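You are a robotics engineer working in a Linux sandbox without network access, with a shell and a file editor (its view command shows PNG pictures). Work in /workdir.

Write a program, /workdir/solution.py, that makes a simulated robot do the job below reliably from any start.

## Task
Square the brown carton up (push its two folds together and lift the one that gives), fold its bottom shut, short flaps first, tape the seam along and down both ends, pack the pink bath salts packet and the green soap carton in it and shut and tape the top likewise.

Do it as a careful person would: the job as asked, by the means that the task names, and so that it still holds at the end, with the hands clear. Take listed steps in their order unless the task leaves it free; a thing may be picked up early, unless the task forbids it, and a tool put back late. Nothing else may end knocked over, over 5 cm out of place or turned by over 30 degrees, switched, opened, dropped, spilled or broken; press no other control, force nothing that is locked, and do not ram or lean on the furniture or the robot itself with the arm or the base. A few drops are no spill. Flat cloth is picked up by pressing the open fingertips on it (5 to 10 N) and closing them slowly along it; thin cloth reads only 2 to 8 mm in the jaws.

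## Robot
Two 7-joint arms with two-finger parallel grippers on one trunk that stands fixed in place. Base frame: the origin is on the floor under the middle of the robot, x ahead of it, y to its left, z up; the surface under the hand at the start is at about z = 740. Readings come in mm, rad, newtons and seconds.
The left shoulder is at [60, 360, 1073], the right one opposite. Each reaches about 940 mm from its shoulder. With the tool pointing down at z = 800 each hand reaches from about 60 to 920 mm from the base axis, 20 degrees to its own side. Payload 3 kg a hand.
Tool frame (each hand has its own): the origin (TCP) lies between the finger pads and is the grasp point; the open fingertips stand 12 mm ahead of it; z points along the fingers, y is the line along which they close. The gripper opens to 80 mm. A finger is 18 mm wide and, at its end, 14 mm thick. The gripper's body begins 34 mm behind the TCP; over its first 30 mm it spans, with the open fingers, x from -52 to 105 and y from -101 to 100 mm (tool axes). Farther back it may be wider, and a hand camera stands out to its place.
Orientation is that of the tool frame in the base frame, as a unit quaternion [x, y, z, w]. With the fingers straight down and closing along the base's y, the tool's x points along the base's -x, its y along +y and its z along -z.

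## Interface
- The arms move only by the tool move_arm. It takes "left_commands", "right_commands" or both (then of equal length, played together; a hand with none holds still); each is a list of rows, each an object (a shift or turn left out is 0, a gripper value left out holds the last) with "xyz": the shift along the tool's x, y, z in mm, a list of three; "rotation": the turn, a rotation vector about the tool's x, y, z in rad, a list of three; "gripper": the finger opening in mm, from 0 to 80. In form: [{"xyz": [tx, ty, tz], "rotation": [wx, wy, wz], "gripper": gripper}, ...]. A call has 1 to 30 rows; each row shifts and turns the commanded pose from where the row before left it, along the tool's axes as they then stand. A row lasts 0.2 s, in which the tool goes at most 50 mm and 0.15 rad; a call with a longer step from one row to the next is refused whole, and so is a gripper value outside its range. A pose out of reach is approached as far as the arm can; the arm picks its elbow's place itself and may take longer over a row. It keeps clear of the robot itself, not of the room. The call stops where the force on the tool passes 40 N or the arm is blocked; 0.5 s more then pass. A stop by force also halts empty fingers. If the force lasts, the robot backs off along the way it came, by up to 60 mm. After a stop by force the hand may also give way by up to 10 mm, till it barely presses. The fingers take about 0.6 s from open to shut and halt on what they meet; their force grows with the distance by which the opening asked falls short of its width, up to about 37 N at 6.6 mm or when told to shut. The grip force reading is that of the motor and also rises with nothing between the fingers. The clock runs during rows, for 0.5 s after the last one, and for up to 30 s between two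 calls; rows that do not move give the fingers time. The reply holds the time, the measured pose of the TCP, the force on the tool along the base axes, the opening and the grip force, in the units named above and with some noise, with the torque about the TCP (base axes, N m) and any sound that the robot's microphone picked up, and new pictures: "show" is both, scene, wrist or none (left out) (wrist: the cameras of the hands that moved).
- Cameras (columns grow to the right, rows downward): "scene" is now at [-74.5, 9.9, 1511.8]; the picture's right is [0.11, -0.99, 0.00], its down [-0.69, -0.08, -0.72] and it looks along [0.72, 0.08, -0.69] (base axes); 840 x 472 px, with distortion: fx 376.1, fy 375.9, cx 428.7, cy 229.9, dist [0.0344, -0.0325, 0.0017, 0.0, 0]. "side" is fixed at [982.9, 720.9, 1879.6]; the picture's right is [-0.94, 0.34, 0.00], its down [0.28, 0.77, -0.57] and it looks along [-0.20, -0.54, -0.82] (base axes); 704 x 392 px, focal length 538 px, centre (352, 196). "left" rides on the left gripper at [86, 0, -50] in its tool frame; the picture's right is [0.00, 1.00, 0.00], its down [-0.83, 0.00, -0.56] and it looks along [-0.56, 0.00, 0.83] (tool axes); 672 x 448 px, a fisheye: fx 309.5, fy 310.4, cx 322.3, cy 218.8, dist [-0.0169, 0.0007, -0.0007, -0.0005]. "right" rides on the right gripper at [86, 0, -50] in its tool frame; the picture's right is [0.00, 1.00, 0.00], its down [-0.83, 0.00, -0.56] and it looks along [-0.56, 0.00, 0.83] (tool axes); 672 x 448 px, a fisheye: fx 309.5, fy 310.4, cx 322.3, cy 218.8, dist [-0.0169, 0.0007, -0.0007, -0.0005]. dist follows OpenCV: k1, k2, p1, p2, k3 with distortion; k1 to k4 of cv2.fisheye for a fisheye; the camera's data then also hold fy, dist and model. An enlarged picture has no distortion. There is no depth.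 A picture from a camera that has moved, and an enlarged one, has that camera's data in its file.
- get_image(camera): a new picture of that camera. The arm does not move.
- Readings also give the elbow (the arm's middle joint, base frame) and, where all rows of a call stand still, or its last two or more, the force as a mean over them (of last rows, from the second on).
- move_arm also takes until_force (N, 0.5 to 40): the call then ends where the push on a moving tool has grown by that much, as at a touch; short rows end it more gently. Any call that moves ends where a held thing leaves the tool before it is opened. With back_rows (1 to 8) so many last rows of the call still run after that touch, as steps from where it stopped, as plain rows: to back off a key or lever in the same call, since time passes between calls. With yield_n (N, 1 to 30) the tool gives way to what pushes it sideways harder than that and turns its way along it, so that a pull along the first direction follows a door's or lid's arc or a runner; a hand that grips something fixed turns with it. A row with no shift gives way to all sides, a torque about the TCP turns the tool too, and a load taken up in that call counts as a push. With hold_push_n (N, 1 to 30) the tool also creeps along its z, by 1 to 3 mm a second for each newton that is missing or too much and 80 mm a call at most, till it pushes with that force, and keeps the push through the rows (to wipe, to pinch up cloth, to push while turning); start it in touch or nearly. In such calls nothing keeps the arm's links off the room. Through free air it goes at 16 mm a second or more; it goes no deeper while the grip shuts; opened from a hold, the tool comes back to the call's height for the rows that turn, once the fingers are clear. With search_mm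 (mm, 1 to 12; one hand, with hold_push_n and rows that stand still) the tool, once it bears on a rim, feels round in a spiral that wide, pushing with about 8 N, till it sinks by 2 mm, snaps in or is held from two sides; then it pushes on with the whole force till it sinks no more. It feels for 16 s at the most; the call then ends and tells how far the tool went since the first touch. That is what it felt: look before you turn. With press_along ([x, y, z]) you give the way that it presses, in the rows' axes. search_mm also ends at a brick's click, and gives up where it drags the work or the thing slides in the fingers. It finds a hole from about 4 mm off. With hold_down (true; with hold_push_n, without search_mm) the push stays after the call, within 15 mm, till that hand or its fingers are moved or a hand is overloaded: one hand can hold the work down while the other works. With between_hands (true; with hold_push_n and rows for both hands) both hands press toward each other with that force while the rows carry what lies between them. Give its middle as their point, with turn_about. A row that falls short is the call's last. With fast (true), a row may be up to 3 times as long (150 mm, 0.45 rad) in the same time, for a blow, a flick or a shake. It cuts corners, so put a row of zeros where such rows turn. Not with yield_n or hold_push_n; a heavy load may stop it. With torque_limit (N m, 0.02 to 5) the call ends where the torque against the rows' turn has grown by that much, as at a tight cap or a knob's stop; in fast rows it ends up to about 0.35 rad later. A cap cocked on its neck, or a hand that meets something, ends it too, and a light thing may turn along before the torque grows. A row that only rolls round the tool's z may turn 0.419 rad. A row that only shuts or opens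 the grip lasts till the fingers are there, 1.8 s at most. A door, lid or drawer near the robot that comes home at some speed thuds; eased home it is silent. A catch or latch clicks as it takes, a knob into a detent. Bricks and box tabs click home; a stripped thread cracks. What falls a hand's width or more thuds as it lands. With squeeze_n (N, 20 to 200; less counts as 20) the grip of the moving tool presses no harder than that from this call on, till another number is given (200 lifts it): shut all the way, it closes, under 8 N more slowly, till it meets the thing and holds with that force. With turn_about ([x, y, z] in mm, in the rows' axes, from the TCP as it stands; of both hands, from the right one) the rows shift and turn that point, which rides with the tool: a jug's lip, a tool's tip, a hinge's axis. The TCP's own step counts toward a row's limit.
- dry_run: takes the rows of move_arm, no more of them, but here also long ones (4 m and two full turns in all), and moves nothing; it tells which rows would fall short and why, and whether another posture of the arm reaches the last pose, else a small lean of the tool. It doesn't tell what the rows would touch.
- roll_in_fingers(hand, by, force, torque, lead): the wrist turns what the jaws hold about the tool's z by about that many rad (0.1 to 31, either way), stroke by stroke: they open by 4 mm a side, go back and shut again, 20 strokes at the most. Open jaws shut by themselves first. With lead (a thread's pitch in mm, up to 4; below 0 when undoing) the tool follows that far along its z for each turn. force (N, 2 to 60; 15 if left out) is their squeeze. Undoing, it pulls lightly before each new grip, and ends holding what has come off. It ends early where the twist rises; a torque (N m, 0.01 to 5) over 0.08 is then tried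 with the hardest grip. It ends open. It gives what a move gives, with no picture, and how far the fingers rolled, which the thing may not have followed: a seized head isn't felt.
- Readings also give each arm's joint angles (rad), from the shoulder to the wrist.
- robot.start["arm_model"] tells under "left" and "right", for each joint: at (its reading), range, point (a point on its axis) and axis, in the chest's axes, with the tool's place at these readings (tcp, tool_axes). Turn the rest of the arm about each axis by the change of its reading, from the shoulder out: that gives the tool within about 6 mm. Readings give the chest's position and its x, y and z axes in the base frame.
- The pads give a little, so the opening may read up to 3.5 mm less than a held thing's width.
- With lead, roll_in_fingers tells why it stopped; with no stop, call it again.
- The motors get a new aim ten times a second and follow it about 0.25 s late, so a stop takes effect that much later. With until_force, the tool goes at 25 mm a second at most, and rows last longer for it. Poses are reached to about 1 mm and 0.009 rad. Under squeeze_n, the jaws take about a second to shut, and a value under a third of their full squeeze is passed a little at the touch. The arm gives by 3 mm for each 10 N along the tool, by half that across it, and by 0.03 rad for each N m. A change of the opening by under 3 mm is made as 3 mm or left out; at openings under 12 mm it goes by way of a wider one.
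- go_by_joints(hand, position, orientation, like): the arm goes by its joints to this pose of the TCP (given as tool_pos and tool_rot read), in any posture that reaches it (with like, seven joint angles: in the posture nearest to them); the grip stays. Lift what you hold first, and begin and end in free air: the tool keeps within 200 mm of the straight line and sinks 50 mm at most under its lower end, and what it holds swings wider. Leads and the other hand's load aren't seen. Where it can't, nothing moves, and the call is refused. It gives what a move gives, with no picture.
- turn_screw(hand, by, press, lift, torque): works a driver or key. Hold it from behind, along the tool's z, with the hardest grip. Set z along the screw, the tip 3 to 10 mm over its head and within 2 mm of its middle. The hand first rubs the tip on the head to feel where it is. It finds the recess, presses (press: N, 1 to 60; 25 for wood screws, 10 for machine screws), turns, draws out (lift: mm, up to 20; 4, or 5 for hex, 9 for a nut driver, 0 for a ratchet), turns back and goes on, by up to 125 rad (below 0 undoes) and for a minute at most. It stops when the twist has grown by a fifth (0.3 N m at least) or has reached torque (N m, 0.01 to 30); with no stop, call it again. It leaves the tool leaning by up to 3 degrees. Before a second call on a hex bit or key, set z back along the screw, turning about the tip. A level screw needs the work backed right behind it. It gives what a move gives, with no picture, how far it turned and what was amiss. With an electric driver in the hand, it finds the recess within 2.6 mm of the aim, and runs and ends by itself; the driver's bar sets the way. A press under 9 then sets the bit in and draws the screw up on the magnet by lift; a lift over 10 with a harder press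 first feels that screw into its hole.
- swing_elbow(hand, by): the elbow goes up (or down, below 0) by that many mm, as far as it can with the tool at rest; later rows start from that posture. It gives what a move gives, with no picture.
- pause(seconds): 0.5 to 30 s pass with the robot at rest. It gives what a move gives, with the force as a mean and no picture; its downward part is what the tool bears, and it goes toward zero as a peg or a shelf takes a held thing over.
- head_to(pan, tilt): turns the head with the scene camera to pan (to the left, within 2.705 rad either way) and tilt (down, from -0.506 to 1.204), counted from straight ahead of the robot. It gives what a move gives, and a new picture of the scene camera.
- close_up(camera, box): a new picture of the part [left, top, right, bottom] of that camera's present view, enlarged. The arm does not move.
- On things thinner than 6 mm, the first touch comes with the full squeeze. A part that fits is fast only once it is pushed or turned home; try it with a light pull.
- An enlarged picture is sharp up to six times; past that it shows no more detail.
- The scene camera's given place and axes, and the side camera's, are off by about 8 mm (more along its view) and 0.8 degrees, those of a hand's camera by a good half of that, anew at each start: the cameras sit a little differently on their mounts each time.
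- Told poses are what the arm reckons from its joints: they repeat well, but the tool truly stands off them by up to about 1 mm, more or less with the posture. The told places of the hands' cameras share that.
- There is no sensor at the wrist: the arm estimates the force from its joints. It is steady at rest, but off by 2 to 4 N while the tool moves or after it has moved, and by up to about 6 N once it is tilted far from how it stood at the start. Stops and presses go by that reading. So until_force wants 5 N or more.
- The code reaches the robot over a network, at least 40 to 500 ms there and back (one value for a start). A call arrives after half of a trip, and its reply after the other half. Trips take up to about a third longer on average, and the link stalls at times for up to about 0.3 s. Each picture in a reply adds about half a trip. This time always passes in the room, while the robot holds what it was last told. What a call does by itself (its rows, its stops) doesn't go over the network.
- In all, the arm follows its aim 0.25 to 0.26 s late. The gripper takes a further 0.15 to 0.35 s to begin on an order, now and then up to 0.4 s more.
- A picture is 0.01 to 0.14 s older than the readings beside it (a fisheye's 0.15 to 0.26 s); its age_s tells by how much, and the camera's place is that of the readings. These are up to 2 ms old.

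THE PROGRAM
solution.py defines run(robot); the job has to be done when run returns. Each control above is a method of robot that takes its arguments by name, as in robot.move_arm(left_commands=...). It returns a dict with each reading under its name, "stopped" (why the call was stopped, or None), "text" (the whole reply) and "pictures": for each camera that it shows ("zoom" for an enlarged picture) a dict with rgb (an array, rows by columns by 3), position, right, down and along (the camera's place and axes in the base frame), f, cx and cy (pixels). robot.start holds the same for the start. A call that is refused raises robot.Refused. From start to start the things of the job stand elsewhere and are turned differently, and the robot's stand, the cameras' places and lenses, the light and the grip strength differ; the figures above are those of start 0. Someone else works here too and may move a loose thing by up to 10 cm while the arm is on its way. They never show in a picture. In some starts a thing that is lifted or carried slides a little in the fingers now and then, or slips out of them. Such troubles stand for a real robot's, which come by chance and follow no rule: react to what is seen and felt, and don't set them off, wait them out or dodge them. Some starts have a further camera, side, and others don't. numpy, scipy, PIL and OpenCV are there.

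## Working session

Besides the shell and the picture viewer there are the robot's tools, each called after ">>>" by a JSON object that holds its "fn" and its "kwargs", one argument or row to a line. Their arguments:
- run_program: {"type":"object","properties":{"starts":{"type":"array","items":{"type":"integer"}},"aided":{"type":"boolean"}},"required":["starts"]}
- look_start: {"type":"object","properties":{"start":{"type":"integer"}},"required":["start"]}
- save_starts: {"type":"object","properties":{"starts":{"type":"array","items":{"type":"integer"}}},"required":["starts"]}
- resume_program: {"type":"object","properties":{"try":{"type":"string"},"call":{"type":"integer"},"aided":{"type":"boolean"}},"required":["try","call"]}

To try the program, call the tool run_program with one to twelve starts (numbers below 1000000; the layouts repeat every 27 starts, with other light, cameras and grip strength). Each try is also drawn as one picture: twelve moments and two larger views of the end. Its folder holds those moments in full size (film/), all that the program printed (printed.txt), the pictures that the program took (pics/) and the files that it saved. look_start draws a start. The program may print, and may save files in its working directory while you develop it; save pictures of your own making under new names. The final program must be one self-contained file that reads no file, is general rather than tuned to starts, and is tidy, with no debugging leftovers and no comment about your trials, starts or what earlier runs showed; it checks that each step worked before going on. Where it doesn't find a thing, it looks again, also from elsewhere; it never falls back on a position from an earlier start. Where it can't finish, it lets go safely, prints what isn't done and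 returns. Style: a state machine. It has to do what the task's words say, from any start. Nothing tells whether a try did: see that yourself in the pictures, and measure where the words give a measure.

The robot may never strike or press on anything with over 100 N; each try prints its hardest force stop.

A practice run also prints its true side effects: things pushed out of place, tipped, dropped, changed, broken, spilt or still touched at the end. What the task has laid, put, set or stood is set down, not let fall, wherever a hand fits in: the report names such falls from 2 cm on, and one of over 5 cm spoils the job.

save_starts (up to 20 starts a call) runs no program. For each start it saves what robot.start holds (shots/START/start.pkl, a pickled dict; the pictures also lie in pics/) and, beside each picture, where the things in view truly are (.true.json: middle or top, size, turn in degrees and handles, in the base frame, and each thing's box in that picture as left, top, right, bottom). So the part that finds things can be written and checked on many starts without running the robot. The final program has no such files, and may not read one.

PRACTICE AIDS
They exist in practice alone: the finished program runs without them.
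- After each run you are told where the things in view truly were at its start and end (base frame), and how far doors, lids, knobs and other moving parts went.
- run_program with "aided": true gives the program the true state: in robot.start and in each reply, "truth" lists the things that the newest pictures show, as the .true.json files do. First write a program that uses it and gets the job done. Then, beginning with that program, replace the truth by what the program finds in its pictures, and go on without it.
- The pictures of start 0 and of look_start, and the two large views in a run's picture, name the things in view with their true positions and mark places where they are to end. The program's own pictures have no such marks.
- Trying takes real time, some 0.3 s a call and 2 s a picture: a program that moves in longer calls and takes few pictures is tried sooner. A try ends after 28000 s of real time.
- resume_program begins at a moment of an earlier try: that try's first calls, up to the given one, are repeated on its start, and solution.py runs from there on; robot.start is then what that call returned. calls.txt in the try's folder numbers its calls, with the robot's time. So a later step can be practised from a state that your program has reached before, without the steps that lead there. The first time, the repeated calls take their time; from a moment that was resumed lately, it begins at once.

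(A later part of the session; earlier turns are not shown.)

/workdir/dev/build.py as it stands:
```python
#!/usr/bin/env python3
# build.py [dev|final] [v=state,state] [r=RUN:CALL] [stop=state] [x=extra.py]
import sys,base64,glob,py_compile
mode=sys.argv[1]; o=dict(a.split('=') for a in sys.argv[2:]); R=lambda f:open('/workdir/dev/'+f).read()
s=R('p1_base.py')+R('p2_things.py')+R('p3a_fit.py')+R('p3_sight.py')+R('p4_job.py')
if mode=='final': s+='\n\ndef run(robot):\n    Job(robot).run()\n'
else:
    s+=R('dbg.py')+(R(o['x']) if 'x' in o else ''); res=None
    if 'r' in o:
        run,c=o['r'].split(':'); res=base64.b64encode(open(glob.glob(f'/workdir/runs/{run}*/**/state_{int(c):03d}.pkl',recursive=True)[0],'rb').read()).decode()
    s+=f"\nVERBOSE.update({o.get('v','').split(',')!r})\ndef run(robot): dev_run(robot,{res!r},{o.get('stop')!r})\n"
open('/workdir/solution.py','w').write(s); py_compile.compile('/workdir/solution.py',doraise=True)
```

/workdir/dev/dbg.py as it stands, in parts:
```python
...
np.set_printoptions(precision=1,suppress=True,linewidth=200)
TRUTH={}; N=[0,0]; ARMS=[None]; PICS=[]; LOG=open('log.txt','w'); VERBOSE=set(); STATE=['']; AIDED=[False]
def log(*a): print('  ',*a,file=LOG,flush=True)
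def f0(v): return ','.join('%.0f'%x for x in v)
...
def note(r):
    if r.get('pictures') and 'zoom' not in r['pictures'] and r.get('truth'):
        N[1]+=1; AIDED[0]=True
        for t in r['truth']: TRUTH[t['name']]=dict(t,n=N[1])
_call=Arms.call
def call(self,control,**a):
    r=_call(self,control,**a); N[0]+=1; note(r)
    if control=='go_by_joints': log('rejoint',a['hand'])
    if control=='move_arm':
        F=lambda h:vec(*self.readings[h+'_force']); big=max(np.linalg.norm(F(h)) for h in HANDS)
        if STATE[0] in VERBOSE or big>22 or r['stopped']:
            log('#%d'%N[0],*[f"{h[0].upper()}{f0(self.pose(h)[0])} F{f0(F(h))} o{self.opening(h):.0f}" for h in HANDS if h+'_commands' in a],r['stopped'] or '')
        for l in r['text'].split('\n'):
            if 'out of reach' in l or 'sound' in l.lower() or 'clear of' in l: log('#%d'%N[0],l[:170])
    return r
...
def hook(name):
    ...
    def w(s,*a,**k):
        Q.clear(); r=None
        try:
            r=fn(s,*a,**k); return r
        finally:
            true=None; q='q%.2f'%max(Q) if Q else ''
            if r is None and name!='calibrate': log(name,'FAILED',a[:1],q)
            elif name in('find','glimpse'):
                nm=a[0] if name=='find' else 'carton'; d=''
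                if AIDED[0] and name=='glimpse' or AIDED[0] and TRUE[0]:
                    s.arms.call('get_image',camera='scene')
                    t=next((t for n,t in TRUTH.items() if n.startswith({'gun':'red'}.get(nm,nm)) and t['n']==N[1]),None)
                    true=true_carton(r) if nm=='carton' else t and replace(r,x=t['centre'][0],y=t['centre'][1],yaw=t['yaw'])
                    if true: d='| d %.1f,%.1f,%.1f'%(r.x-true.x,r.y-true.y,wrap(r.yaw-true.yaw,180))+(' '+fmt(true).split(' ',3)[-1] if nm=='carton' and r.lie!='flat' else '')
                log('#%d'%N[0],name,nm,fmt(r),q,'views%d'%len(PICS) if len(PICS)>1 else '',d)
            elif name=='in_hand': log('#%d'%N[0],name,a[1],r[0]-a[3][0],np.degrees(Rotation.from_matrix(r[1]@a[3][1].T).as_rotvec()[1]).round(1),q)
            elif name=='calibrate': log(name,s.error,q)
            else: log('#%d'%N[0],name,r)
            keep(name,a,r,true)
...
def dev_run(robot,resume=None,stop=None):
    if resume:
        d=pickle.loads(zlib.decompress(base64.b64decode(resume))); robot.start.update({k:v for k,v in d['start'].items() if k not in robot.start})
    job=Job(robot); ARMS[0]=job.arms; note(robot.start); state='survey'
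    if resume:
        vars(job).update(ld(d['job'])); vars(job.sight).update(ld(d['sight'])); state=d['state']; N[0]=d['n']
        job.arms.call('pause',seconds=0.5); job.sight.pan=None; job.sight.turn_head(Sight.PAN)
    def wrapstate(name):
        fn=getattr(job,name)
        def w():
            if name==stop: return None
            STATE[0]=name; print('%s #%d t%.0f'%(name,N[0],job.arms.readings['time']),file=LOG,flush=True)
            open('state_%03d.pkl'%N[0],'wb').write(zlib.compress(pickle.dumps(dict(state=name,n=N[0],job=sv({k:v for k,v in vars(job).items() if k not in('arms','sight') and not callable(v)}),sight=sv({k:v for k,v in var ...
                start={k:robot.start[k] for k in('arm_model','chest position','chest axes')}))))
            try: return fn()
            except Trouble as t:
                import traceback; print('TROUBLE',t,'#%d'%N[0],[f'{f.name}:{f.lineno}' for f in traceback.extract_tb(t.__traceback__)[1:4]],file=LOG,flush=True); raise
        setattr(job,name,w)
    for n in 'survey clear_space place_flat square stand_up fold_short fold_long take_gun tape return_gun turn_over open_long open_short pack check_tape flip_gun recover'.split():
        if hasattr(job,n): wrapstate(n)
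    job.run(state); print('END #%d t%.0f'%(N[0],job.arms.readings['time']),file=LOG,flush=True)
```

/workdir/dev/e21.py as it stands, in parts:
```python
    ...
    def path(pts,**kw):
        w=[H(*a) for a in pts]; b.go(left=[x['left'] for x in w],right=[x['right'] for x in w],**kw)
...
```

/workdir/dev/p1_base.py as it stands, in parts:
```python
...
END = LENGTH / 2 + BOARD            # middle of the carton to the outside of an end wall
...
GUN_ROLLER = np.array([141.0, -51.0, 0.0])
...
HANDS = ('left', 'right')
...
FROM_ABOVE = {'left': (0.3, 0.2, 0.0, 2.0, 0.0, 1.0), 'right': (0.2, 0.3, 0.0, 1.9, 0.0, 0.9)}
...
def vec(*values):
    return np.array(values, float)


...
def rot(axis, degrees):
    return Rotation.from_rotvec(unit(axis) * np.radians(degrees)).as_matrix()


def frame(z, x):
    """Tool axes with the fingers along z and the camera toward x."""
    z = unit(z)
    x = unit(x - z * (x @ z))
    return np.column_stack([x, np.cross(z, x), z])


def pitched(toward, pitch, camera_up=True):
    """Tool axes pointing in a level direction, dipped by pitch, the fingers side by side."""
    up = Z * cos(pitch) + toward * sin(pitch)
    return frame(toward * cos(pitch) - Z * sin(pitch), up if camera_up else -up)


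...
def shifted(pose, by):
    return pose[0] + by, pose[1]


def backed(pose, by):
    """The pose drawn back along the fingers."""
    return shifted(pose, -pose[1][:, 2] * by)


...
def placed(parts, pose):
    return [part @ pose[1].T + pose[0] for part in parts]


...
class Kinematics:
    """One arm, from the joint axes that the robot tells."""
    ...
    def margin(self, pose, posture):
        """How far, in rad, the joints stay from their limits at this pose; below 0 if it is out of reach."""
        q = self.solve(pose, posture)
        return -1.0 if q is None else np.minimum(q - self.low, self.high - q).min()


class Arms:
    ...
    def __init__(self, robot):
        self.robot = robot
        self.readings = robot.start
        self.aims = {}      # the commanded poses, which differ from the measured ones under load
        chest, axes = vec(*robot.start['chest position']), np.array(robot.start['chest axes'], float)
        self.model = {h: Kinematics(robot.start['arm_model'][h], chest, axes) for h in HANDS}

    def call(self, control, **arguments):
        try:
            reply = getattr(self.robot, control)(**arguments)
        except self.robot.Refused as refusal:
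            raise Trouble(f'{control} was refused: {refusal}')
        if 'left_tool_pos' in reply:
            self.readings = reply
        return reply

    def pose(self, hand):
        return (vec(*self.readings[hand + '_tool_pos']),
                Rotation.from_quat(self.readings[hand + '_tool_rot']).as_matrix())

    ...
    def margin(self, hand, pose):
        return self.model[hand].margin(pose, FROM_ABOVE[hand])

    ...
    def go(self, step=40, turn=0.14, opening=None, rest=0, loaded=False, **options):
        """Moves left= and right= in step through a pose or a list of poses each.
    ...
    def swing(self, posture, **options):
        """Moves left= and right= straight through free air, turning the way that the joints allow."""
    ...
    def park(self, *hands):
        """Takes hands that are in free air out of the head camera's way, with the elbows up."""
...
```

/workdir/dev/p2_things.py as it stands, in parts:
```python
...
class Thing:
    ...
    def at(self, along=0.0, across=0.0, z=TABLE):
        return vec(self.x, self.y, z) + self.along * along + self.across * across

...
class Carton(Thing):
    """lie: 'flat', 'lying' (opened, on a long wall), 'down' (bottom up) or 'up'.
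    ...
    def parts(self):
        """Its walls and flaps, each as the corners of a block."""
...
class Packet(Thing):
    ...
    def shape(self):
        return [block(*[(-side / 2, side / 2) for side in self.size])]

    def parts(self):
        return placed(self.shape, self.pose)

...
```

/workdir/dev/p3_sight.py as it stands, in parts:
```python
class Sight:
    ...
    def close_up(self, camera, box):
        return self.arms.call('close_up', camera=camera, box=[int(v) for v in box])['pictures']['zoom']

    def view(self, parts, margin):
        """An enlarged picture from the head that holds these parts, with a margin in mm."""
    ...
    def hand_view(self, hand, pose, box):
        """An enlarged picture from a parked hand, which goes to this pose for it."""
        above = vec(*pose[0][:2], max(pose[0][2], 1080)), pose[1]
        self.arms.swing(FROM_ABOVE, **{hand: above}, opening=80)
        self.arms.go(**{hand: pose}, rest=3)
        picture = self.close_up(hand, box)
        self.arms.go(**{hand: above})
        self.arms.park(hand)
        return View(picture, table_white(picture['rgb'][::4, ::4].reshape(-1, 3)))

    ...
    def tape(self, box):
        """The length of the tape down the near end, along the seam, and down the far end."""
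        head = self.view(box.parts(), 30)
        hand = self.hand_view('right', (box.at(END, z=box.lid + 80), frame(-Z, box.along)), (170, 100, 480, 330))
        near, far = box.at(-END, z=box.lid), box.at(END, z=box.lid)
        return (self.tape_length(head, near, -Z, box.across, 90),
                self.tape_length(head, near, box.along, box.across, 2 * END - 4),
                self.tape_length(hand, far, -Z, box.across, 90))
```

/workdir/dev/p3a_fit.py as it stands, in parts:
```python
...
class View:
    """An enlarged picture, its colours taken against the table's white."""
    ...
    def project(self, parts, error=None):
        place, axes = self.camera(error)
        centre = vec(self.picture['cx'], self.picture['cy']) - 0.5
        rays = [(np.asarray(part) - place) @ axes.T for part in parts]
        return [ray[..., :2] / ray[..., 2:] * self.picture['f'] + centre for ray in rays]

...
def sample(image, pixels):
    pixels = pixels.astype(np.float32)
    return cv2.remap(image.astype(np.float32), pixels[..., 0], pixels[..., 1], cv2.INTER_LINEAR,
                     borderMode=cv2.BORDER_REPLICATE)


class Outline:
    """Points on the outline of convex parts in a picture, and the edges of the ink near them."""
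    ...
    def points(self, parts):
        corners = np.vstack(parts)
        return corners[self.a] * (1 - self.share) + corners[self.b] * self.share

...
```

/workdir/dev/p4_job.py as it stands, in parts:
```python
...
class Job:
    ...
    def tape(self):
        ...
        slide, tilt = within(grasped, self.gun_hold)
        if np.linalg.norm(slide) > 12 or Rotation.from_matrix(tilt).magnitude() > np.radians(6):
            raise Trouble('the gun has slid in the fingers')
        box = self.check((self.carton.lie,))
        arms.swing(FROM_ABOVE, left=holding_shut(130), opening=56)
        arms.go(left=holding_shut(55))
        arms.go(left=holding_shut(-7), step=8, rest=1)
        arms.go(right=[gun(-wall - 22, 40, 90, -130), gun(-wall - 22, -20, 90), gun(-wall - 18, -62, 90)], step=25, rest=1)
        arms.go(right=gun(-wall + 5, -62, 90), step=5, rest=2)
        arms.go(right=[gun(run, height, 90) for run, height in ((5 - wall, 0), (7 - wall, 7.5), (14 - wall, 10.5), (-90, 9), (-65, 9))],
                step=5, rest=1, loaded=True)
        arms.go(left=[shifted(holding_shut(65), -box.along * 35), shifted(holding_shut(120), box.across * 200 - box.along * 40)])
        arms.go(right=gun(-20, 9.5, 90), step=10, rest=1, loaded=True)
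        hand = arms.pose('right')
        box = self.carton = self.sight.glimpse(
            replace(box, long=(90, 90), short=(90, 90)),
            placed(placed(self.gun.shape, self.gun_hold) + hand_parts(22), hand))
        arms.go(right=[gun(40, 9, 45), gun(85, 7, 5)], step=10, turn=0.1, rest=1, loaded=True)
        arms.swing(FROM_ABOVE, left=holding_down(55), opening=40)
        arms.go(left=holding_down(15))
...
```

```bash
cd /workdir; cut -c1-150 runs/045_start1/log.txt | head -90
```

```text
survey #0 t0
   calibrate [ 0.   4.2 -3.8  0.4 -0.1 -0.1] q0.93
   #13 find carton 641,-267 y-80.4 flat c90 L0,0 S0,0 q0.99 views3 | d -0.6,0.3,-0.4
   #16 find gun 672,-531 y36.1 q0.83 views2 | d 0.9,0.5,0.1
   #19 find pink 625,48 y54.7 105,52,42 q1.00 views2 | d 0.5,0.2,-0.3
   #22 find green 519,118 y81.8 90,54,32 q1.00 views2 | d 1.1,-0.4,0.8
   #22 survey Room(near=np.float64(420.0), far=np.float64(853.0), left=np.float64(482.0))
clear_space #22 t20
   #24 find green 519,118 y82.0 90,54,32 q1.00  | d 0.9,-0.3,1.0
clear_space #36 t54
   #38 find green 496,252 y-0.6 90,54,32 q0.91  | d 0.6,-0.3,-0.6
   #40 find pink 625,48 y54.7 105,52,42 q1.00  | d 0.4,0.2,-0.3
   #49 L641,251,784 F-1,-1,-2 o51 stopped in row 4 (left hand): the force on the tool changed by as much as was asked; the commanded pose now lies on 
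   rejoint left
clear_space #53 t83
   #55 find green 496,252 y-0.6 90,54,32 q0.93  | d 0.7,-0.4,-0.6
   #57 find pink 642,251 y0.3 105,52,42 q1.00  | d 0.7,0.3,0.3
place_flat #57 t83
   #59 find carton 641,-267 y-80.4 flat c90 L0,0 S0,0 q1.00  | d -0.7,0.2,-0.4
   rejoint right
place_flat #66 t106
   #68 find carton 643,-142 y-89.4 flat c90 L0,0 S0,0 q0.99  | d 0.6,-0.7,-0.4
square #68 t106
   #77 L647,-21,922 F-2,27,7 o50 R644,-194,898 F2,-28,-3 o50 
   rejoint left
   rejoint right
   #84 find carton 642,-103 y-89.3 lying c86 L0,0 S0,0 q1.00  | d 2.0,-7.2,-0.3 c90 L0,0 S0,0
stand_up #84 t150
fold_short #92 t175
   #94 find carton 623,-64 y-89.4 down c88 L0,2 S0,1 q0.99  | d 1.4,-3.3,-0.4 c90 L-99,-99 S-99,-99
   #103 find carton 624,-66 y-89.6 down c89 L-1,3 S85,85 q0.97  | d 2.8,-1.0,0.4 c90 L-99,-99 S-99,-99
fold_long #103 t197
   #105 find carton 624,-66 y-89.6 down c89 L-1,3 S85,85 q0.96  | d 2.9,-1.1,0.4 c90 L-99,-99 S-99,-99
   #114 find carton 667,-70 y-19.5 down c87 L-2,1 S85,85 q0.93  | d 5.1,-0.5,0.5 c90 L-99,-99 S-99,-99
   #122 find carton 667,-71 y-18.8 down c88 L44,42 S85,85 q0.83  | d 3.4,-1.2,0.2 c90 L-99,-99 S-99,-99
take_gun #122 t246
   #124 find gun 672,-531 y36.1 q0.83  | d 0.8,0.7,0.1
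tape #130 t261
   #133 in_hand gun [ 0.   0.  -0.4] 0.1 q0.74
   #135 find carton 667,-71 y-18.8 down c88 L44,42 S85,85 q0.81  | d 2.2,-0.8,0.2 c89 L43,43 S88,87
   #145 glimpse carton 667,-70 y-18.9 down c88 L90,90 S90,90 q0.89  | d 2.2,0.2,0.1 c89 L90,90 S90,90
   #159 in_hand gun [ 2.2  0.  -0.7] -1.0 q0.78
return_gun #159 t337
   #162 R652,-567,773 F2,-0,-2 o22 stopped in row 6 (right hand): the force on the tool changed by as much as was asked; the commanded pose now lies o
check_tape #165 t356
   #167 find carton 682,-74 y-17.8 down c88 L90,88 S90,90 q0.90  | d 2.9,0.0,0.2 c90 L-99,-99 S-99,-99
   #173 tape (np.int64(62), 213.0, np.int64(4))
   #175 find gun 673,-531 y36.1 q0.82  | d 1.3,0.2,0.1
take_gun #175 t373
   #177 find gun 673,-531 y36.1 q0.83  | d 1.3,0.1,0.1
tape #183 t390
   #186 in_hand gun [ 1.2  0.  -0.1] -0.3 q0.68
   #188 find carton 682,-74 y-17.8 down c88 L90,87 S90,90 q0.89  | d 1.5,0.4,0.2 c89 L90,90 S90,90
   #198 glimpse carton 680,-74 y-17.9 down c88 L90,90 S90,90 q0.87  | d 2.0,-0.6,0.1 c89 L90,90 S90,90
   #212 in_hand gun [ 1.3 -0.  -0.6] -0.5 q0.69
return_gun #212 t465
check_tape #218 t483
   #220 find carton 691,-77 y-16.5 down c88 L90,88 S90,90 q0.90  | d 3.1,-0.1,0.5 c90 L-99,-99 S-99,-99
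   tape FAILED (Carton(x=np.float64(690.5300610218851), y=np.float64(-76.69729137664633), yaw=np.float64(-16.504027946566165), lie='down', corner=np.f
TROUBLE the right hand cannot reach its aim #221 ['check_tape:1299', 'w:1531', 'tape:853']
recover #221 t483
   #223 find carton 691,-77 y-16.5 down c88 L90,87 S90,90 q0.89  | d 3.1,-0.2,0.5 c90 L-99,-99 S-99,-99
check_tape #223 t483
   #225 find carton 691,-77 y-16.5 down c88 L90,87 S90,90 q0.89  | d 3.1,-0.2,0.5 c90 L-99,-99 S-99,-99
   tape FAILED (Carton(x=np.float64(690.5722158485992), y=np.float64(-76.81087541320456), yaw=np.float64(-16.513921592388307), lie='down', corner=np.f
TROUBLE the right hand cannot reach its aim #226 ['check_tape:1299', 'w:1531', 'tape:853']
recover #226 t483
   #228 find carton 691,-77 y-16.5 down c88 L90,87 S90,90 q0.89  | d 3.1,-0.2,0.5 c90 L-99,-99 S-99,-99
check_tape #228 t483
   #230 find carton 691,-77 y-16.5 down c88 L90,87 S90,90 q0.89  | d 3.1,-0.2,0.5 c90 L-99,-99 S-99,-99
   tape FAILED (Carton(x=np.float64(690.5818664716234), y=np.float64(-76.8056823009532), yaw=np.float64(-16.516508711841663), lie='down', corner=np.fl
TROUBLE the right hand cannot reach its aim #231 ['check_tape:1299', 'w:1531', 'tape:853']
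recover #231 t483
   #233 find carton 691,-77 y-16.5 down c88 L90,87 S90,90 q0.89  | d 3.1,-0.2,0.5 c90 L-99,-99 S-99,-99
check_tape #233 t483
   #235 find carton 691,-77 y-16.5 down c88 L90,87 S90,90 q0.89  | d 3.1,-0.2,0.5 c90 L-99,-99 S-99,-99
   tape FAILED (Carton(x=np.float64(690.5636035339913), y=np.float64(-76.81068402425645), yaw=np.float64(-16.50699306553987), lie='down', corner=np.fl
TROUBLE the right hand cannot reach its aim #236 ['check_tape:1299', 'w:1531', 'tape:853']
recover #236 t483
   #238 find carton 691,-77 y-16.5 down c88 L90,87 S90,90 q0.89  | d 3.1,-0.2,0.5 c90 L-99,-99 S-99,-99
check_tape #238 t483
   #240 find carton 691,-77 y-16.5 down c88 L90,87 S90,90 q0.89  | d 3.1,-0.2,0.5 c90 L-99,-99 S-99,-99
   tape FAILED (Carton(x=np.float64(690.5813856183871), y=np.float64(-76.8046369249662), yaw=np.float64(-16.518142769841997), lie='down', corner=np.fl
TROUBLE the right hand cannot reach its aim #241 ['check_tape:1299', 'w:1531', 'tape:853']
recover #241 t483
   #243 find carton 691,-77 y-16.5 down c88 L90,87 S90,90 q0.89  | d 3.1,-0.2,0.5 c90 L-99,-99 S-99,-99
check_tape #243 t483
   #245 find carton 691,-77 y-16.5 down c88 L90,87 S90,90 q0.89  | d 3.1,-0.2,0.5 c90 L-99,-99 S-99,-99
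   tape FAILED (Carton(x=np.float64(690.5747752940968), y=np.float64(-76.80528501221373), yaw=np.float64(-16.516172249677094), lie='down', corner=np.f
TROUBLE the right hand cannot reach its aim #246 ['check_tape:1299', 'w:1531', 'tape:853']
```

```bash
cd /workdir/dev; cat > vt.py <<'E'
# offline vision helpers
import pickle,glob,json,numpy as np,cv2,os,zlib
G={}
for f in ('p1_base.py','p2_things.py','p3a_fit.py','p3_sight.py'): exec(open('/workdir/dev/'+f).read(),G)
globals().update({k:v for k,v in G.items() if not k.startswith('__')})
np.set_printoptions(precision=2,suppress=True,linewidth=200)
ld=lambda v:G[v[1]](**v[2]) if isinstance(v,tuple) and len(v)==3 and isinstance(v[0],str) and v[0]=='@' else {k:ld(x) for k,x in v.items()} if isinstance(v,dict) else v
def load(f):
    d=pickle.load(open(f,'rb')); vs=[]
    for p in d['views']:
        v=View(dict(p['pic'],rgb=cv2.imdecode(np.frombuffer(p['pic']['rgb'],np.uint8),1)),p['white'],p['error']); v.clutter=cv2.imdecode(np.frombuffer(p['clutter'],np.uint8),0).astype(np.float32)/255; vs.append(v)
    d.update(views=vs,file=f,args=[ld(a) for a in d['args']],res=ld(d['res']),true=ld(d['true'])); return d
def look(run,n): return load(glob.glob(f'/workdir/runs/{run}*/look_{n:03d}.pkl')[0])
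def looks(run): return [load(f) for f in sorted(glob.glob(f'/workdir/runs/{run}*/look_*.pkl'))]
def state(run,n): return ld(pickle.loads(zlib.decompress(open(glob.glob(f'/workdir/runs/{run}*/state_{n:03d}.pkl')[0],'rb').read())))
def pose(d,h): return vec(*d['readings'][h+'_tool_pos']),Rotation.from_quat(d['readings'][h+'_tool_rot']).as_matrix()
def bgr(v): return np.ascontiguousarray(v.picture['rgb'][...,::-1])
def overlay(view,parts,label='',ink=None):
    im=bgr(view) if ink is None else cv2.cvtColor((ink*255).astype(np.uint8),8)
    o=Outline(view.project(parts),np.zeros(im.shape[:2],np.float32),view.clutter,3)
    for p in o.points(view.project(parts))[o.seen]: cv2.circle(im,tuple(int(round(v*8)) for v in p),4,(255,255,0),-1,cv2.LINE_AA,3)
    cv2.putText(im,label,(3,im.shape[0]-8),0,0.8,(0,0,255),2); return im
def sheet(ims,out,cols,w):
    ims=[cv2.resize(i,(w,int(i.shape[0]*w/i.shape[1])),interpolation=cv2.INTER_AREA) for i in ims]; rows=[]
    for i in range(0,len(ims),cols):
        r=ims[i:i+cols]; h=max(x.shape[0] for x in r); rows.append(np.hstack([np.pad(x,((0,h-x.shape[0]),(0,0),(0,0))) for x in r]+[np.zeros((h,w,3),np.uint8)]*(cols-len(r))))
    cv2.imwrite(out,np.vstack(rows))
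def arm_models():
    S=pickle.load(open('/workdir/shots/0/start.pkl','rb')); return {h:Kinematics(S['arm_model'][h],np.array(S['chest position']),np.eye(3)) for h in HANDS}
E
cat > /tmp/a.py <<'E'
import sys; sys.path.insert(0,'/workdir/dev')
from vt import *
d=look('045',173); box=d['args'][0]; ims=[]
for v,e in zip(d['views'],(-1,1)):
    im=overlay(v,box.parts())
    for a in (-45,-9,9,45):
        for p in v.project([box.at(e*END,a,box.lid)-np.outer(np.arange(4,90,8),Z)])[0]: cv2.circle(im,tuple(int(x) for x in p),2,(255,0,0),-1)
    ims.append(im)
d=look('045',145); ims.append(overlay(d['views'][0],d['res'].parts())); d=look('045',159); ims.append(bgr(d['views'][0]))
sheet(ims,'/tmp/m.png',2,700)
E
python3 /tmp/a.py
```

```text
(no output)
```

View /tmp/m.png

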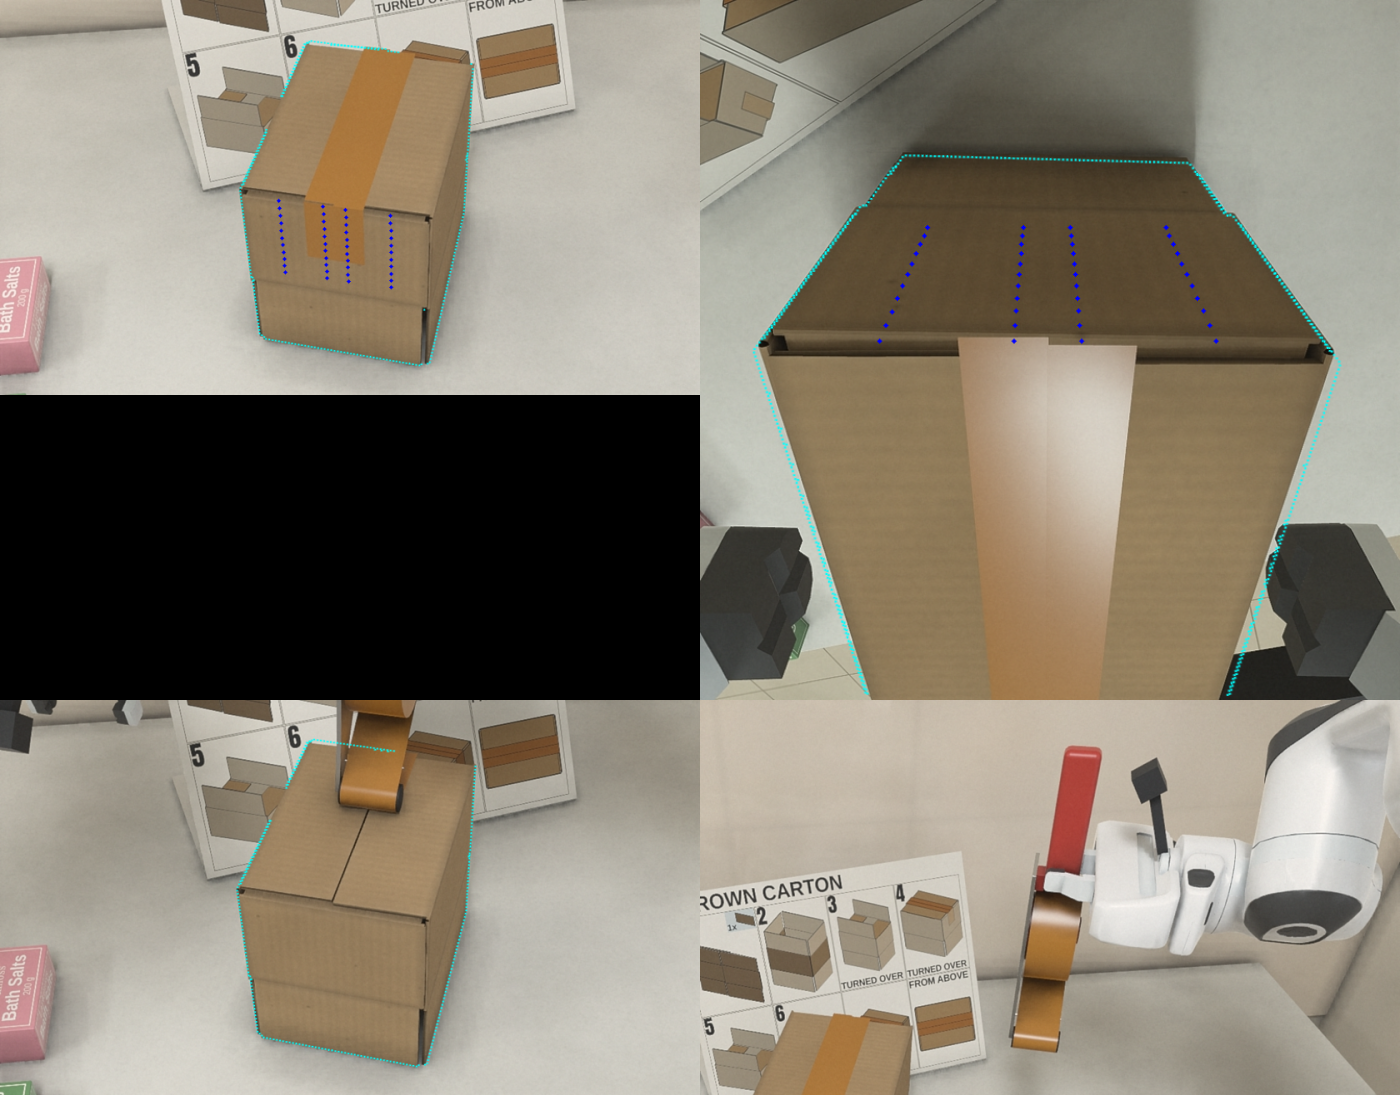

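```bash
cd /workdir/dev; python3 - <<'E'
s=open('p3_sight.py').read()
s=s.replace("""        above = vec(*pose[0][:2], max(pose[0][2], 1080)), pose[1]
        self.arms.swing(FROM_ABOVE, **{hand: above}, opening=80)
        self.arms.go(**{hand: pose}, rest=3)
        picture = self.close_up(hand, box)
        self.arms.go(**{hand: above})
        self.arms.park(hand)""","""        self.arms.swing(FROM_ABOVE, **{hand: backed(pose, 60)}, opening=80)
        self.arms.go(**{hand: pose}, rest=3)
        picture = self.close_up(hand, box)
        self.arms.go(**{hand: backed(pose, 60)})
        self.arms.park(hand)""")
s=s.replace("(box.at(END, z=box.lid + 80), frame(-Z, box.along)), (170, 100, 480, 330))","(box.at(END + 5, z=box.lid + 69), pitched(box.along, 75)), (170, 140, 480, 360))")
open('p3_sight.py','w').write(s)
s=open('p4_job.py').read()
s=s.replace("""gun(-wall + 5, -62, 90), step=5, rest=2)""","""gun(10 - wall, -62, 90), step=5, rest=2)""")
s=s.replace("""        arms.go(right=[gun(run, height, 90) for run, height in ((5 - wall, 0), (7 - wall, 7.5), (14 - wall, 10.5), (-90, 9), (-65, 9))],
                step=5, rest=1, loaded=True)
""","""        arms.go(right=gun(10 - wall, -12, 90), step=5, loaded=True)
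        arms.go(right=[gun(run, height, 90) for run, height in ((8 - wall, 0), (9 - wall, 7.5), (14 - wall, 10.5), (-90, 9), (-65, 9))],
                step=5, rest=1, loaded=True)
""")
open('p4_job.py','w').write(s)
s=open('dbg.py').read()
s=s.replace("""        for l in r['text']""","""        if STATE[0] in VERBOSE and AIDED[0] and JOB[0].carton:
            note(_call(self,'get_image',camera='scene')); N[0]+=1; t=TRUTH['brown carton']; b=JOB[0].carton; g=TRUTH.get('red tape gun'); ro=''
            if JOB[0].gun_hold: ro='roller '+f0((placed(placed([GUN_ROLLER],JOB[0].gun_hold),self.pose('right'))[0]-b.at(z=b.lid))@rot(Z,b.yaw))+' Fr '+f0(F('right')@rot(Z,b.yaw))
            log('        box',f0(t['centre']),t['yaw'],'' if t['n']==N[1] else 'old',ro)
        for l in r['text']""")
s=s.replace("ARMS=[None];","ARMS=[None]; JOB=[None];").replace("ARMS[0]=job.arms;","ARMS[0]=job.arms; JOB[0]=job;").replace("r['stopped'] or '')","(r['stopped'] or '')[:95])").replace("log(name,'FAILED',a[:1],q)","log(name,'FAILED',str(a[:1])[:12],q)")
open('dbg.py','w').write(s)
E
cat > /tmp/a.py <<'E'
import sys; sys.path.insert(0,'/workdir/dev')
from vt import *
K=arm_models()['right']
for x,y in((730,-70),(690,-75),(600,-130)):
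  for lie in('down','up'):
    b=Carton(x,y,-17,lie); p=(b.at(END + 5, z=b.lid + 69), pitched(b.along, 75)); print(x,lie,K.margin(p,FROM_ABOVE['right']),K.margin(backed(p,60),FROM_ABOVE['right']),K.margin(shifted(p,X*15),FROM_ABOVE['right']))
E
python3 /tmp/a.py; ./build.py dev r=045:130 v=tape stop=turn_over
```

```text
730 down 0.8250807534766434 0.8778784560207581 0.6647890110163763
730 up 0.7557384206801682 0.8823038931790224 0.6647274075604066
690 down 1.017440742231219 1.1105801667062911 0.9576506779422886
690 up 0.9300362376409118 1.0476478537291105 0.8749489917149527
600 down 1.193301061136428 1.1973371665275014 1.2538931072988002
600 up 1.1490383975713083 1.129409636330545 1.1719435678218366
```

>>> {"fn": "resume_program", "kwargs": {
  "try": "045_start1",
  "call": 130,
  "aided": true
}}

```text
start 1: the program ran to its end; ended at 1358 s after 624 calls; force stops 2, the hardest at 40 N; side effects: none; picture: runs/046_start1/film.png
truly, at the start (base frame, mm): brown carton middle [629.0, -193.0, 742.0], turned -80.0 degrees; pink bath salts packet middle [625.0, 48.0, 761.0], turned 55.0 degrees; brown carton inside top [585.0, -200.0, 818.0], turned -80.0 degrees; green soap carton middle [518.0, 118.0, 756.0], turned 81.0 degrees; brown carton back bottom flap middle [566.0, -356.0, 751.0], turned to 0.0 degrees (shut 90.0, open 0.0); brown carton right bottom flap middle [575.0, -385.0, 744.0], turned to -0.0 degrees (shut 90.0, open 0.0); brown carton back wall middle [654.0, -340.0, 751.0], turned to 178.0 degrees (shut 90.0, open 0.0); red tape gun middle [671.0, -532.0, 769.0], turned 36.0 degrees; brown carton front bottom flap middle [541.0, -208.0, 742.0], turned to 0.0 degrees (shut 90.0, open 0.0); brown carton left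 bottom flap middle [540.0, -177.0, 748.0], turned to 0.0 degrees (shut 90.0, open 0.0); brown carton back top flap middle [742.0, -325.0, 751.0], turned to 0.0 degrees (shut 90.0, open 0.0); brown carton right top flap middle [743.0, -356.0, 744.0], turned to -0.0 degrees (shut 90.0, open 0.0); brown carton left top flap middle [707.0, -149.0, 748.0], turned to 0.0 degrees (shut 90.0, open 0.0); brown carton left wall middle [623.0, -163.0, 748.0], turned to 2.0 degrees (shut 90.0, open 0.0); carton leaflet middle [951.0, -102.0, 873.0], turned -78.0 degrees; brown carton front top flap middle [716.0, -178.0, 742.0], turned to 0.0 degrees (shut 90.0, open 0.0)
truly, at the end (base frame, mm): brown carton middle [711.0, -151.0, 866.0], turned -13.0 degrees; pink bath salts packet middle [641.0, 251.0, 761.0], turned 0.0 degrees; brown carton inside top [728.0, -76.0, 911.0], turned -13.0 degrees; green soap carton middle [495.0, 252.0, 756.0], turned 0.0 degrees; red tape gun middle [671.0, -530.0, 769.0], turned 36.0 degrees
truly, parts that move: brown carton back bottom flap turns from 90 (shut) to 0 (open) degrees: 0 at the start, 0 to 90.3 on the way, 90.3 at the end; brown carton right bottom flap turns from 90 (shut) to 0 (open) degrees: -0 at the start, -0 to 152.5 on the way, 90 at the end; brown carton back wall turns from 90 (shut) to 0 (open) degrees: 178 at the start, 45 to 178 on the way, 91 at the end; brown carton front bottom flap turns from 90 (shut) to 0 (open) degrees: 0 at the start, -0.9 to 90.3 on the way, 90.2 at the end; brown carton left bottom flap turns from 90 (shut) to 0 (open) degrees: 0 at the start, 0 to 158.8 on the way, 90 at the end; brown carton back top flap turns from 90 (shut) to 0 (open) degrees: 0 at the start, -1 to 1.8 on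 the way, 0.4 at the end; brown carton right top flap turns from 90 (shut) to 0 (open) degrees: -0 at the start, -0 to 3 on the way, 1.9 at the end; brown carton left top flap turns from 90 (shut) to 0 (open) degrees: 0 at the start, 0 to 0 on the way, 0 at the end
tape: 213 mm along the seam, 62 and 12 mm down the ends
take_gun: the arm was stopped: stopped in row 5 (right hand): the held thing left the tool; the commanded pose is now the measured one
tape: 213 mm along the seam, 62 and 12 mm down the ends
tape: 213 mm along the seam, 62 and 10 mm down the ends
tape: 213 mm along the seam, 62 and 4 mm down the ends
tape: 213 mm along the seam, 62 and 12 mm down the ends
tape: the arm was stopped: stopped in row 13 (right hand): the held thing left the tool; the commanded pose is now the measured one
tape: 213 mm along the seam, 62 and 12 mm down the ends
take_gun: the arm was stopped: stopped in row 4 (right hand): the force on the tool passed its limit at 40 N (the readings are from after the stop); the commanded pose is now the measured one
tape: 213 mm along the seam, 62 and 16 mm down the ends
take_gun: the arm was stopped: stopped in row 4 (right hand): the force on the tool passed its limit at 40 N (the readings are from after the stop); the commanded pose is now the measured one
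tape: 213 mm along the seam, 62 and 10 mm down the ends
Not done: shutting and taping the bottom, packing the pink packet, packing the green packet, shutting and taping the top.
```

```bash
cd /workdir; cut -c1-150 runs/046_start1/log.txt | head -56 | awk '/box/{printf "%s",$0; next}{printf "\n%s",$0}' | tr -s ' '; echo; grep -n "TROUBLE\|find gun\|FAILED" runs/046_start1/log.txt | cut -c1-140;  cat > /tmp/a.py <<'E'
import sys; sys.path.insert(0,'/workdir/dev')
from vt import *
ims=[]
for d in [d for d in looks('046') if d['kind']=='tape'][:4]:
    box=d['args'][0]; v=d['views'][-1]
    im=overlay(v,box.parts())
    for a in (-45,-9,9,45):
        for p in v.project([box.at(END,a,box.lid)-np.outer(np.arange(4,90,8),Z)])[0]: cv2.circle(im,tuple(int(x) for x in p),2,(255,0,0),-1)
    ims.append(im)
sheet(ims,'/tmp/m.png',4,480)
E
python3 /tmp/a.py
```

```text
tape #132 t264
 #133 R669,-428,1043 F1,-0,-4 o22 box 639,-142,866 -19.0 roller 257,-407,27 Fr 1,-0,-4
 #135 R686,-305,1139 F1,-2,-7 o22 box 639,-142,866 -19.0 roller 60,-220,39 Fr 2,-1,-7
 #137 in_hand gun [ 0.6 0. -0.4] 0.1 q0.73
 #139 find carton 667,-71 y-18.8 down c88 L44,42 S85,85 q0.81 | d 2.2,-0.8,0.2 c89 L43,43 S88,87
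 #140 L645,-64,1061 F-2,-2,2 o56 box 639,-142,866 -19.0 roller 59,-220,40 Fr 2,-1,-6
 #142 L647,-64,988 F-3,-3,3 o56 box 639,-142,866 -19.0 roller 59,-220,40 Fr 1,-1,-6
 #144 L647,-64,933 F-1,-2,11 o55 box 639,-142,866 -19.0 roller 59,-220,40 Fr 1,-0,-6
 #146 R833,-123,1038 F4,-2,-7 o22 box 639,-142,866 -19.0 roller 139,1,-61 Fr 4,-1,-7
 #148 R807,-116,1038 F7,-4,-7 o22 box 639,-142,866 -19.0 roller 117,-1,-62 Fr 8,-1,-7
 #150 R807,-116,1087 F6,-4,-8 o22 box 639,-142,866 -19.0 roller 117,-2,-13 Fr 7,-1,-8
 #152 R764,-100,1111 F3,-3,1 o22 box 639,-142,866 -19.0 roller 65,-0,12 Fr 4,-2,1
 #154 L673,140,1043 F-2,-1,1 o56 box 639,-142,866 -19.0 roller 65,0,12 Fr 3,-2,2
 #156 R721,-85,1111 F3,-2,0 o22 box 639,-142,866 -19.0 roller 20,1,12 Fr 3,-1,0
 #159 glimpse carton 667,-70 y-18.8 down c88 L90,90 S90,90 q0.87 | d 1.9,-0.1,0.2 c89 L90,90 S90,90
 #160 R551,-27,1084 F2,-2,-1 o22 box 639,-143,866 -19.0 roller -31,-0,7 Fr 3,-2,-1
 #162 R420,18,978 F3,-1,-1 o22 box 639,-143,866 -19.0 roller -85,-0,10 Fr 3,-0,-1
 #164 L712,-75,987 F-1,-2,3 o40 box 639,-143,866 -19.0 roller -85,-0,9 Fr 2,-1,-1
 #166 L713,-76,946 F-0,-0,1 o40 box 639,-143,866 -19.0 roller -85,-0,9 Fr 2,-1,-1
 #168 L713,-76,934 F-3,0,10 o39 box 639,-143,866 -19.0 roller -85,-0,9 Fr 3,-2,-1
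 #170 R405,23,931 F-3,1,-8 o22 box 640,-143,866 -19.0 roller -121,-0,-83 Fr -3,-0,-8
 #172 R477,-1,1013 F-6,0,-5 o22 box 645,-145,866 -18.0 roller -131,1,-75 Fr -6,-1,-5
 #174 R486,-4,1014 F-6,2,-3 o22 box 653,-147,866 -18.0 roller -122,2,-75 Fr -7,-0,-3
 #176 R450,7,1020 F2,-0,-7 o22 box 653,-147,866 -18.0 roller -158,-1,-68 Fr 2,0,-7
 #178 L649,51,1037 F-1,-1,2 o40 box 652,-147,866 -18.0 roller -157,-1,-68 Fr 3,-1,-8
 #180 L402,431,1103 F-1,-2,-0 o40 box 652,-147,866 -18.0 roller -158,-0,-68 Fr 3,-1,-8
 #182 R549,-257,1142 F3,-1,-7 o22 box 652,-147,866 -18.0 roller -38,-219,40 Fr 3,-0,-7
 #184 R686,-305,1139 F2,-1,-6 o22 box 652,-147,866 -18.0 roller 60,-219,39 Fr 2,-0,-6
 #186 in_hand gun [ 1.4 0. -0.1] -0.9 q0.77
return_gun #186 t352
check_tape #192 t371
 #194 find carton 679,-74 y-17.7 down c88 L90,88 S90,90 q0.89 | d 3.2,-0.3,0.3 c90 L-99,-99 S-99,-99
58:   #202 find gun 673,-530 y35.9 q0.84  | d 0.7,0.1,-0.1
60:   #204 find gun 673,-530 y35.9 q0.83  | d 0.7,0.0,-0.1
62:TROUBLE the arm was stopped: stopped in row 5 (right hand): the held thing left the tool; the commanded pose is now the measured one #210
68:   #226 find gun 683,-565 y55.0 q0.82  | d 0.8,0.1,0.0
70:   #228 find gun 683,-565 y55.0 q0.83  | d 0.9,0.0,-0.0
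129:   #305 find gun 672,-531 y36.0 q0.83  | d 1.4,0.5,-0.0
131:   #307 find gun 672,-531 y36.0 q0.83  | d 1.4,0.4,-0.0
188:   #382 find gun 673,-531 y36.0 q0.83  | d 1.5,0.3,-0.0
190:   #384 find gun 672,-531 y35.9 q0.83  | d 1.4,0.3,-0.1
247:   #459 find gun 673,-531 y35.6 q0.84  | d 0.5,-0.2,-0.4
249:   #461 find gun 673,-531 y35.7 q0.84  | d 0.6,-0.2,-0.3
298:TROUBLE the arm was stopped: stopped in row 13 (right hand): the held thing left the tool; the commanded pose is now the measured one #5
304:   #550 find gun 735,-280 y167.6 q0.56 views9 
306:   #571 find gun 734,-280 y167.6 q0.55 views9 
308:TROUBLE the arm was stopped: stopped in row 4 (right hand): the force on the tool passed its limit at 40 N (the readings are from after 
315:   #608 find gun 735,-280 y167.6 q0.55 views9 
317:   #629 find gun 735,-280 y167.6 q0.55 views9 
319:TROUBLE the arm was stopped: stopped in row 4 (right hand): the force on the tool passed its limit at 40 N (the readings are from after 
325:   #665 find gun 734,-280 y167.6 q0.56 views9 
327:   #686 find gun 735,-280 y167.6 q0.55 views9 
```

View /tmp/m.png

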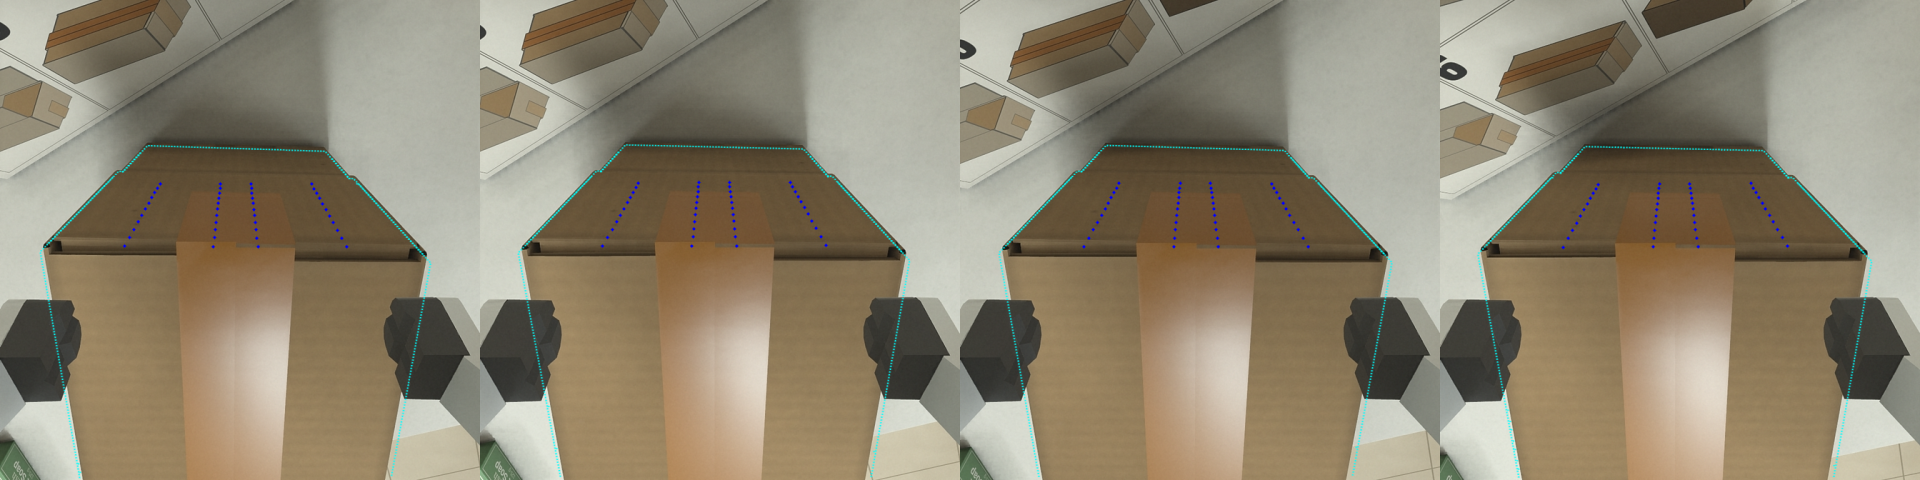

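```bash
cd /workdir; sed -n '59,67p;285,312p' runs/046_start1/log.txt | cut -c1-130 | tr -s ' ';  cat > /tmp/a.py <<'E'
import sys; sys.path.insert(0,'/workdir/dev')
from vt import *
for d in [look('045',173)]+[d for d in looks('046') if d['kind']=='tape'][:1]:
    box=d['args'][0]
    for v,e in ((d['views'][0],-1),(d['views'][-1],1)):
        c={a:np.log(sample(v.colour,v.project([box.at(e*END,a,box.lid)-np.outer(np.arange(4,90,12),Z)])[0][None])[0]+0.03) for a in(-45,-9,9,45)}
        D=c[9]-c[45]; print('r-g',D[:,0]-D[:,1],'r-b',D[:,0]-D[:,2],'n',np.linalg.norm(D,axis=1))
d=look('046',550); ims=[overlay(v,d['res'].parts()) for v in (d['views'][0],d['views'][1],d['views'][2],d['views'][-1])]
d=look('046',226); 
sheet(ims,'/tmp/m.png',2,800)
E
python3 /tmp/a.py
```

```text
take_gun #202 t387
 #204 find gun 673,-530 y35.9 q0.83 | d 0.7,0.0,-0.1
 #210 R650,-568,877 F1,-1,2 o0 stopped in row 5 (right hand): the held thing left the tool; the commanded pose is now the meas
TROUBLE the arm was stopped: stopped in row 5 (right hand): the held thing left the tool; the commanded pose is now the measured o
recover #210 t403
 #216 find carton 679,-74 y-17.7 down c88 L90,87 S90,90 q0.88 | d 3.4,-0.3,0.3 c90 L-99,-99 S-99,-99
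check_tape #216 t411
 #218 find carton 679,-74 y-17.7 down c88 L90,87 S90,90 q0.89 | d 3.4,-0.3,0.3 c90 L-99,-99 S-99,-99
 #224 tape (np.int64(62), 213.0, np.int64(12))
 box 691,-159,866 -15.0 roller -119,3,-83 Fr -3,-1,-7
 #505 R517,-28,1012 F-7,-0,-3 o22 
 box 695,-159,866 -14.0 roller -131,3,-77 Fr -7,-2,-3
 #507 R526,-29,1012 F-9,0,-2 o22 
 box 704,-161,866 -14.0 roller -122,4,-77 Fr -9,-2,-2
 #509 R488,-21,1018 F2,-2,-7 o22 
 box 704,-162,866 -14.0 roller -159,3,-70 Fr 3,-2,-7
 #511 L685,35,1037 F-3,0,2 o40 
 box 704,-161,866 -14.0 roller -158,3,-70 Fr 2,-2,-8
 #513 L402,430,1102 F0,0,0 o40 
 box 704,-161,866 -14.0 roller -158,3,-70 Fr 1,-2,-6
 #515 R604,-281,1143 F1,-1,-2 o0 stopped in row 13 (right hand): the held thing left the tool; the commanded pose is now the mea
 box 704,-161,866 -14.0 roller -41,-221,41 Fr 1,-1,-2
TROUBLE the arm was stopped: stopped in row 13 (right hand): the held thing left the tool; the commanded pose is now the measured 
recover #516 t950
 #522 find carton 724,-87 y-13.4 down c88 L90,88 S90,90 q0.86 | d 1.9,-0.9,0.6 c90 L-99,-99 S-99,-99
check_tape #522 t960
 #524 find carton 724,-87 y-13.4 down c89 L90,87 S90,90 q0.86 | d 1.9,-0.9,0.6 c90 L-99,-99 S-99,-99
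 #530 tape (np.int64(62), 213.0, np.int64(12))
 #550 find gun 735,-280 y167.6 q0.56 views9 
take_gun #550 t1004
 #571 find gun 734,-280 y167.6 q0.55 views9 
 #573 R779,-273,883 F-1,-2,2 o55 stopped in row 4 (right hand): the force on the tool passed its limit at 40 N (the readings are
TROUBLE the arm was stopped: stopped in row 4 (right hand): the force on the tool passed its limit at 40 N (the readings are from 
recover #573 t1042
 #579 find carton 724,-87 y-13.1 down c89 L90,87 S90,90 q0.85 | d 2.9,-1.4,-0.1 c90 L-99,-99 S-99,-99
check_tape #579 t1053
 #581 find carton 724,-87 y-13.1 down c89 L90,87 S90,90 q0.85 | d 2.9,-1.4,-0.1 c90 L-99,-99 S-99,-99
r-g [ 0.17  0.16  0.16  0.15  0.16  0.01  0.   -0.01] r-b [0.49 0.44 0.44 0.39 0.41 0.01 0.01 0.  ] n [0.4  0.38 0.37 0.29 0.32 0.07 0.03 0.02]
r-g [-0.04  0.    0.02 -0.01  0.01  0.   -0.01 -0.  ] r-b [-0.2   0.01  0.02  0.    0.01  0.   -0.01  0.01] n [1.27 0.03 0.06 0.11 0.16 0.1  0.04 0.06]
r-g [ 0.18  0.16  0.16  0.16  0.16 -0.    0.    0.  ] r-b [ 0.5   0.44  0.42  0.41  0.42  0.02 -0.    0.  ] n [0.42 0.37 0.34 0.32 0.34 0.07 0.03 0.03]
r-g [ 0.16  0.12  0.1   0.09  0.1   0.08 -0.01 -0.01] r-b [ 0.46  0.2   0.19  0.15  0.14  0.12  0.   -0.02] n [0.44 0.15 0.13 0.11 0.1  0.11 0.07 0.01]
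```

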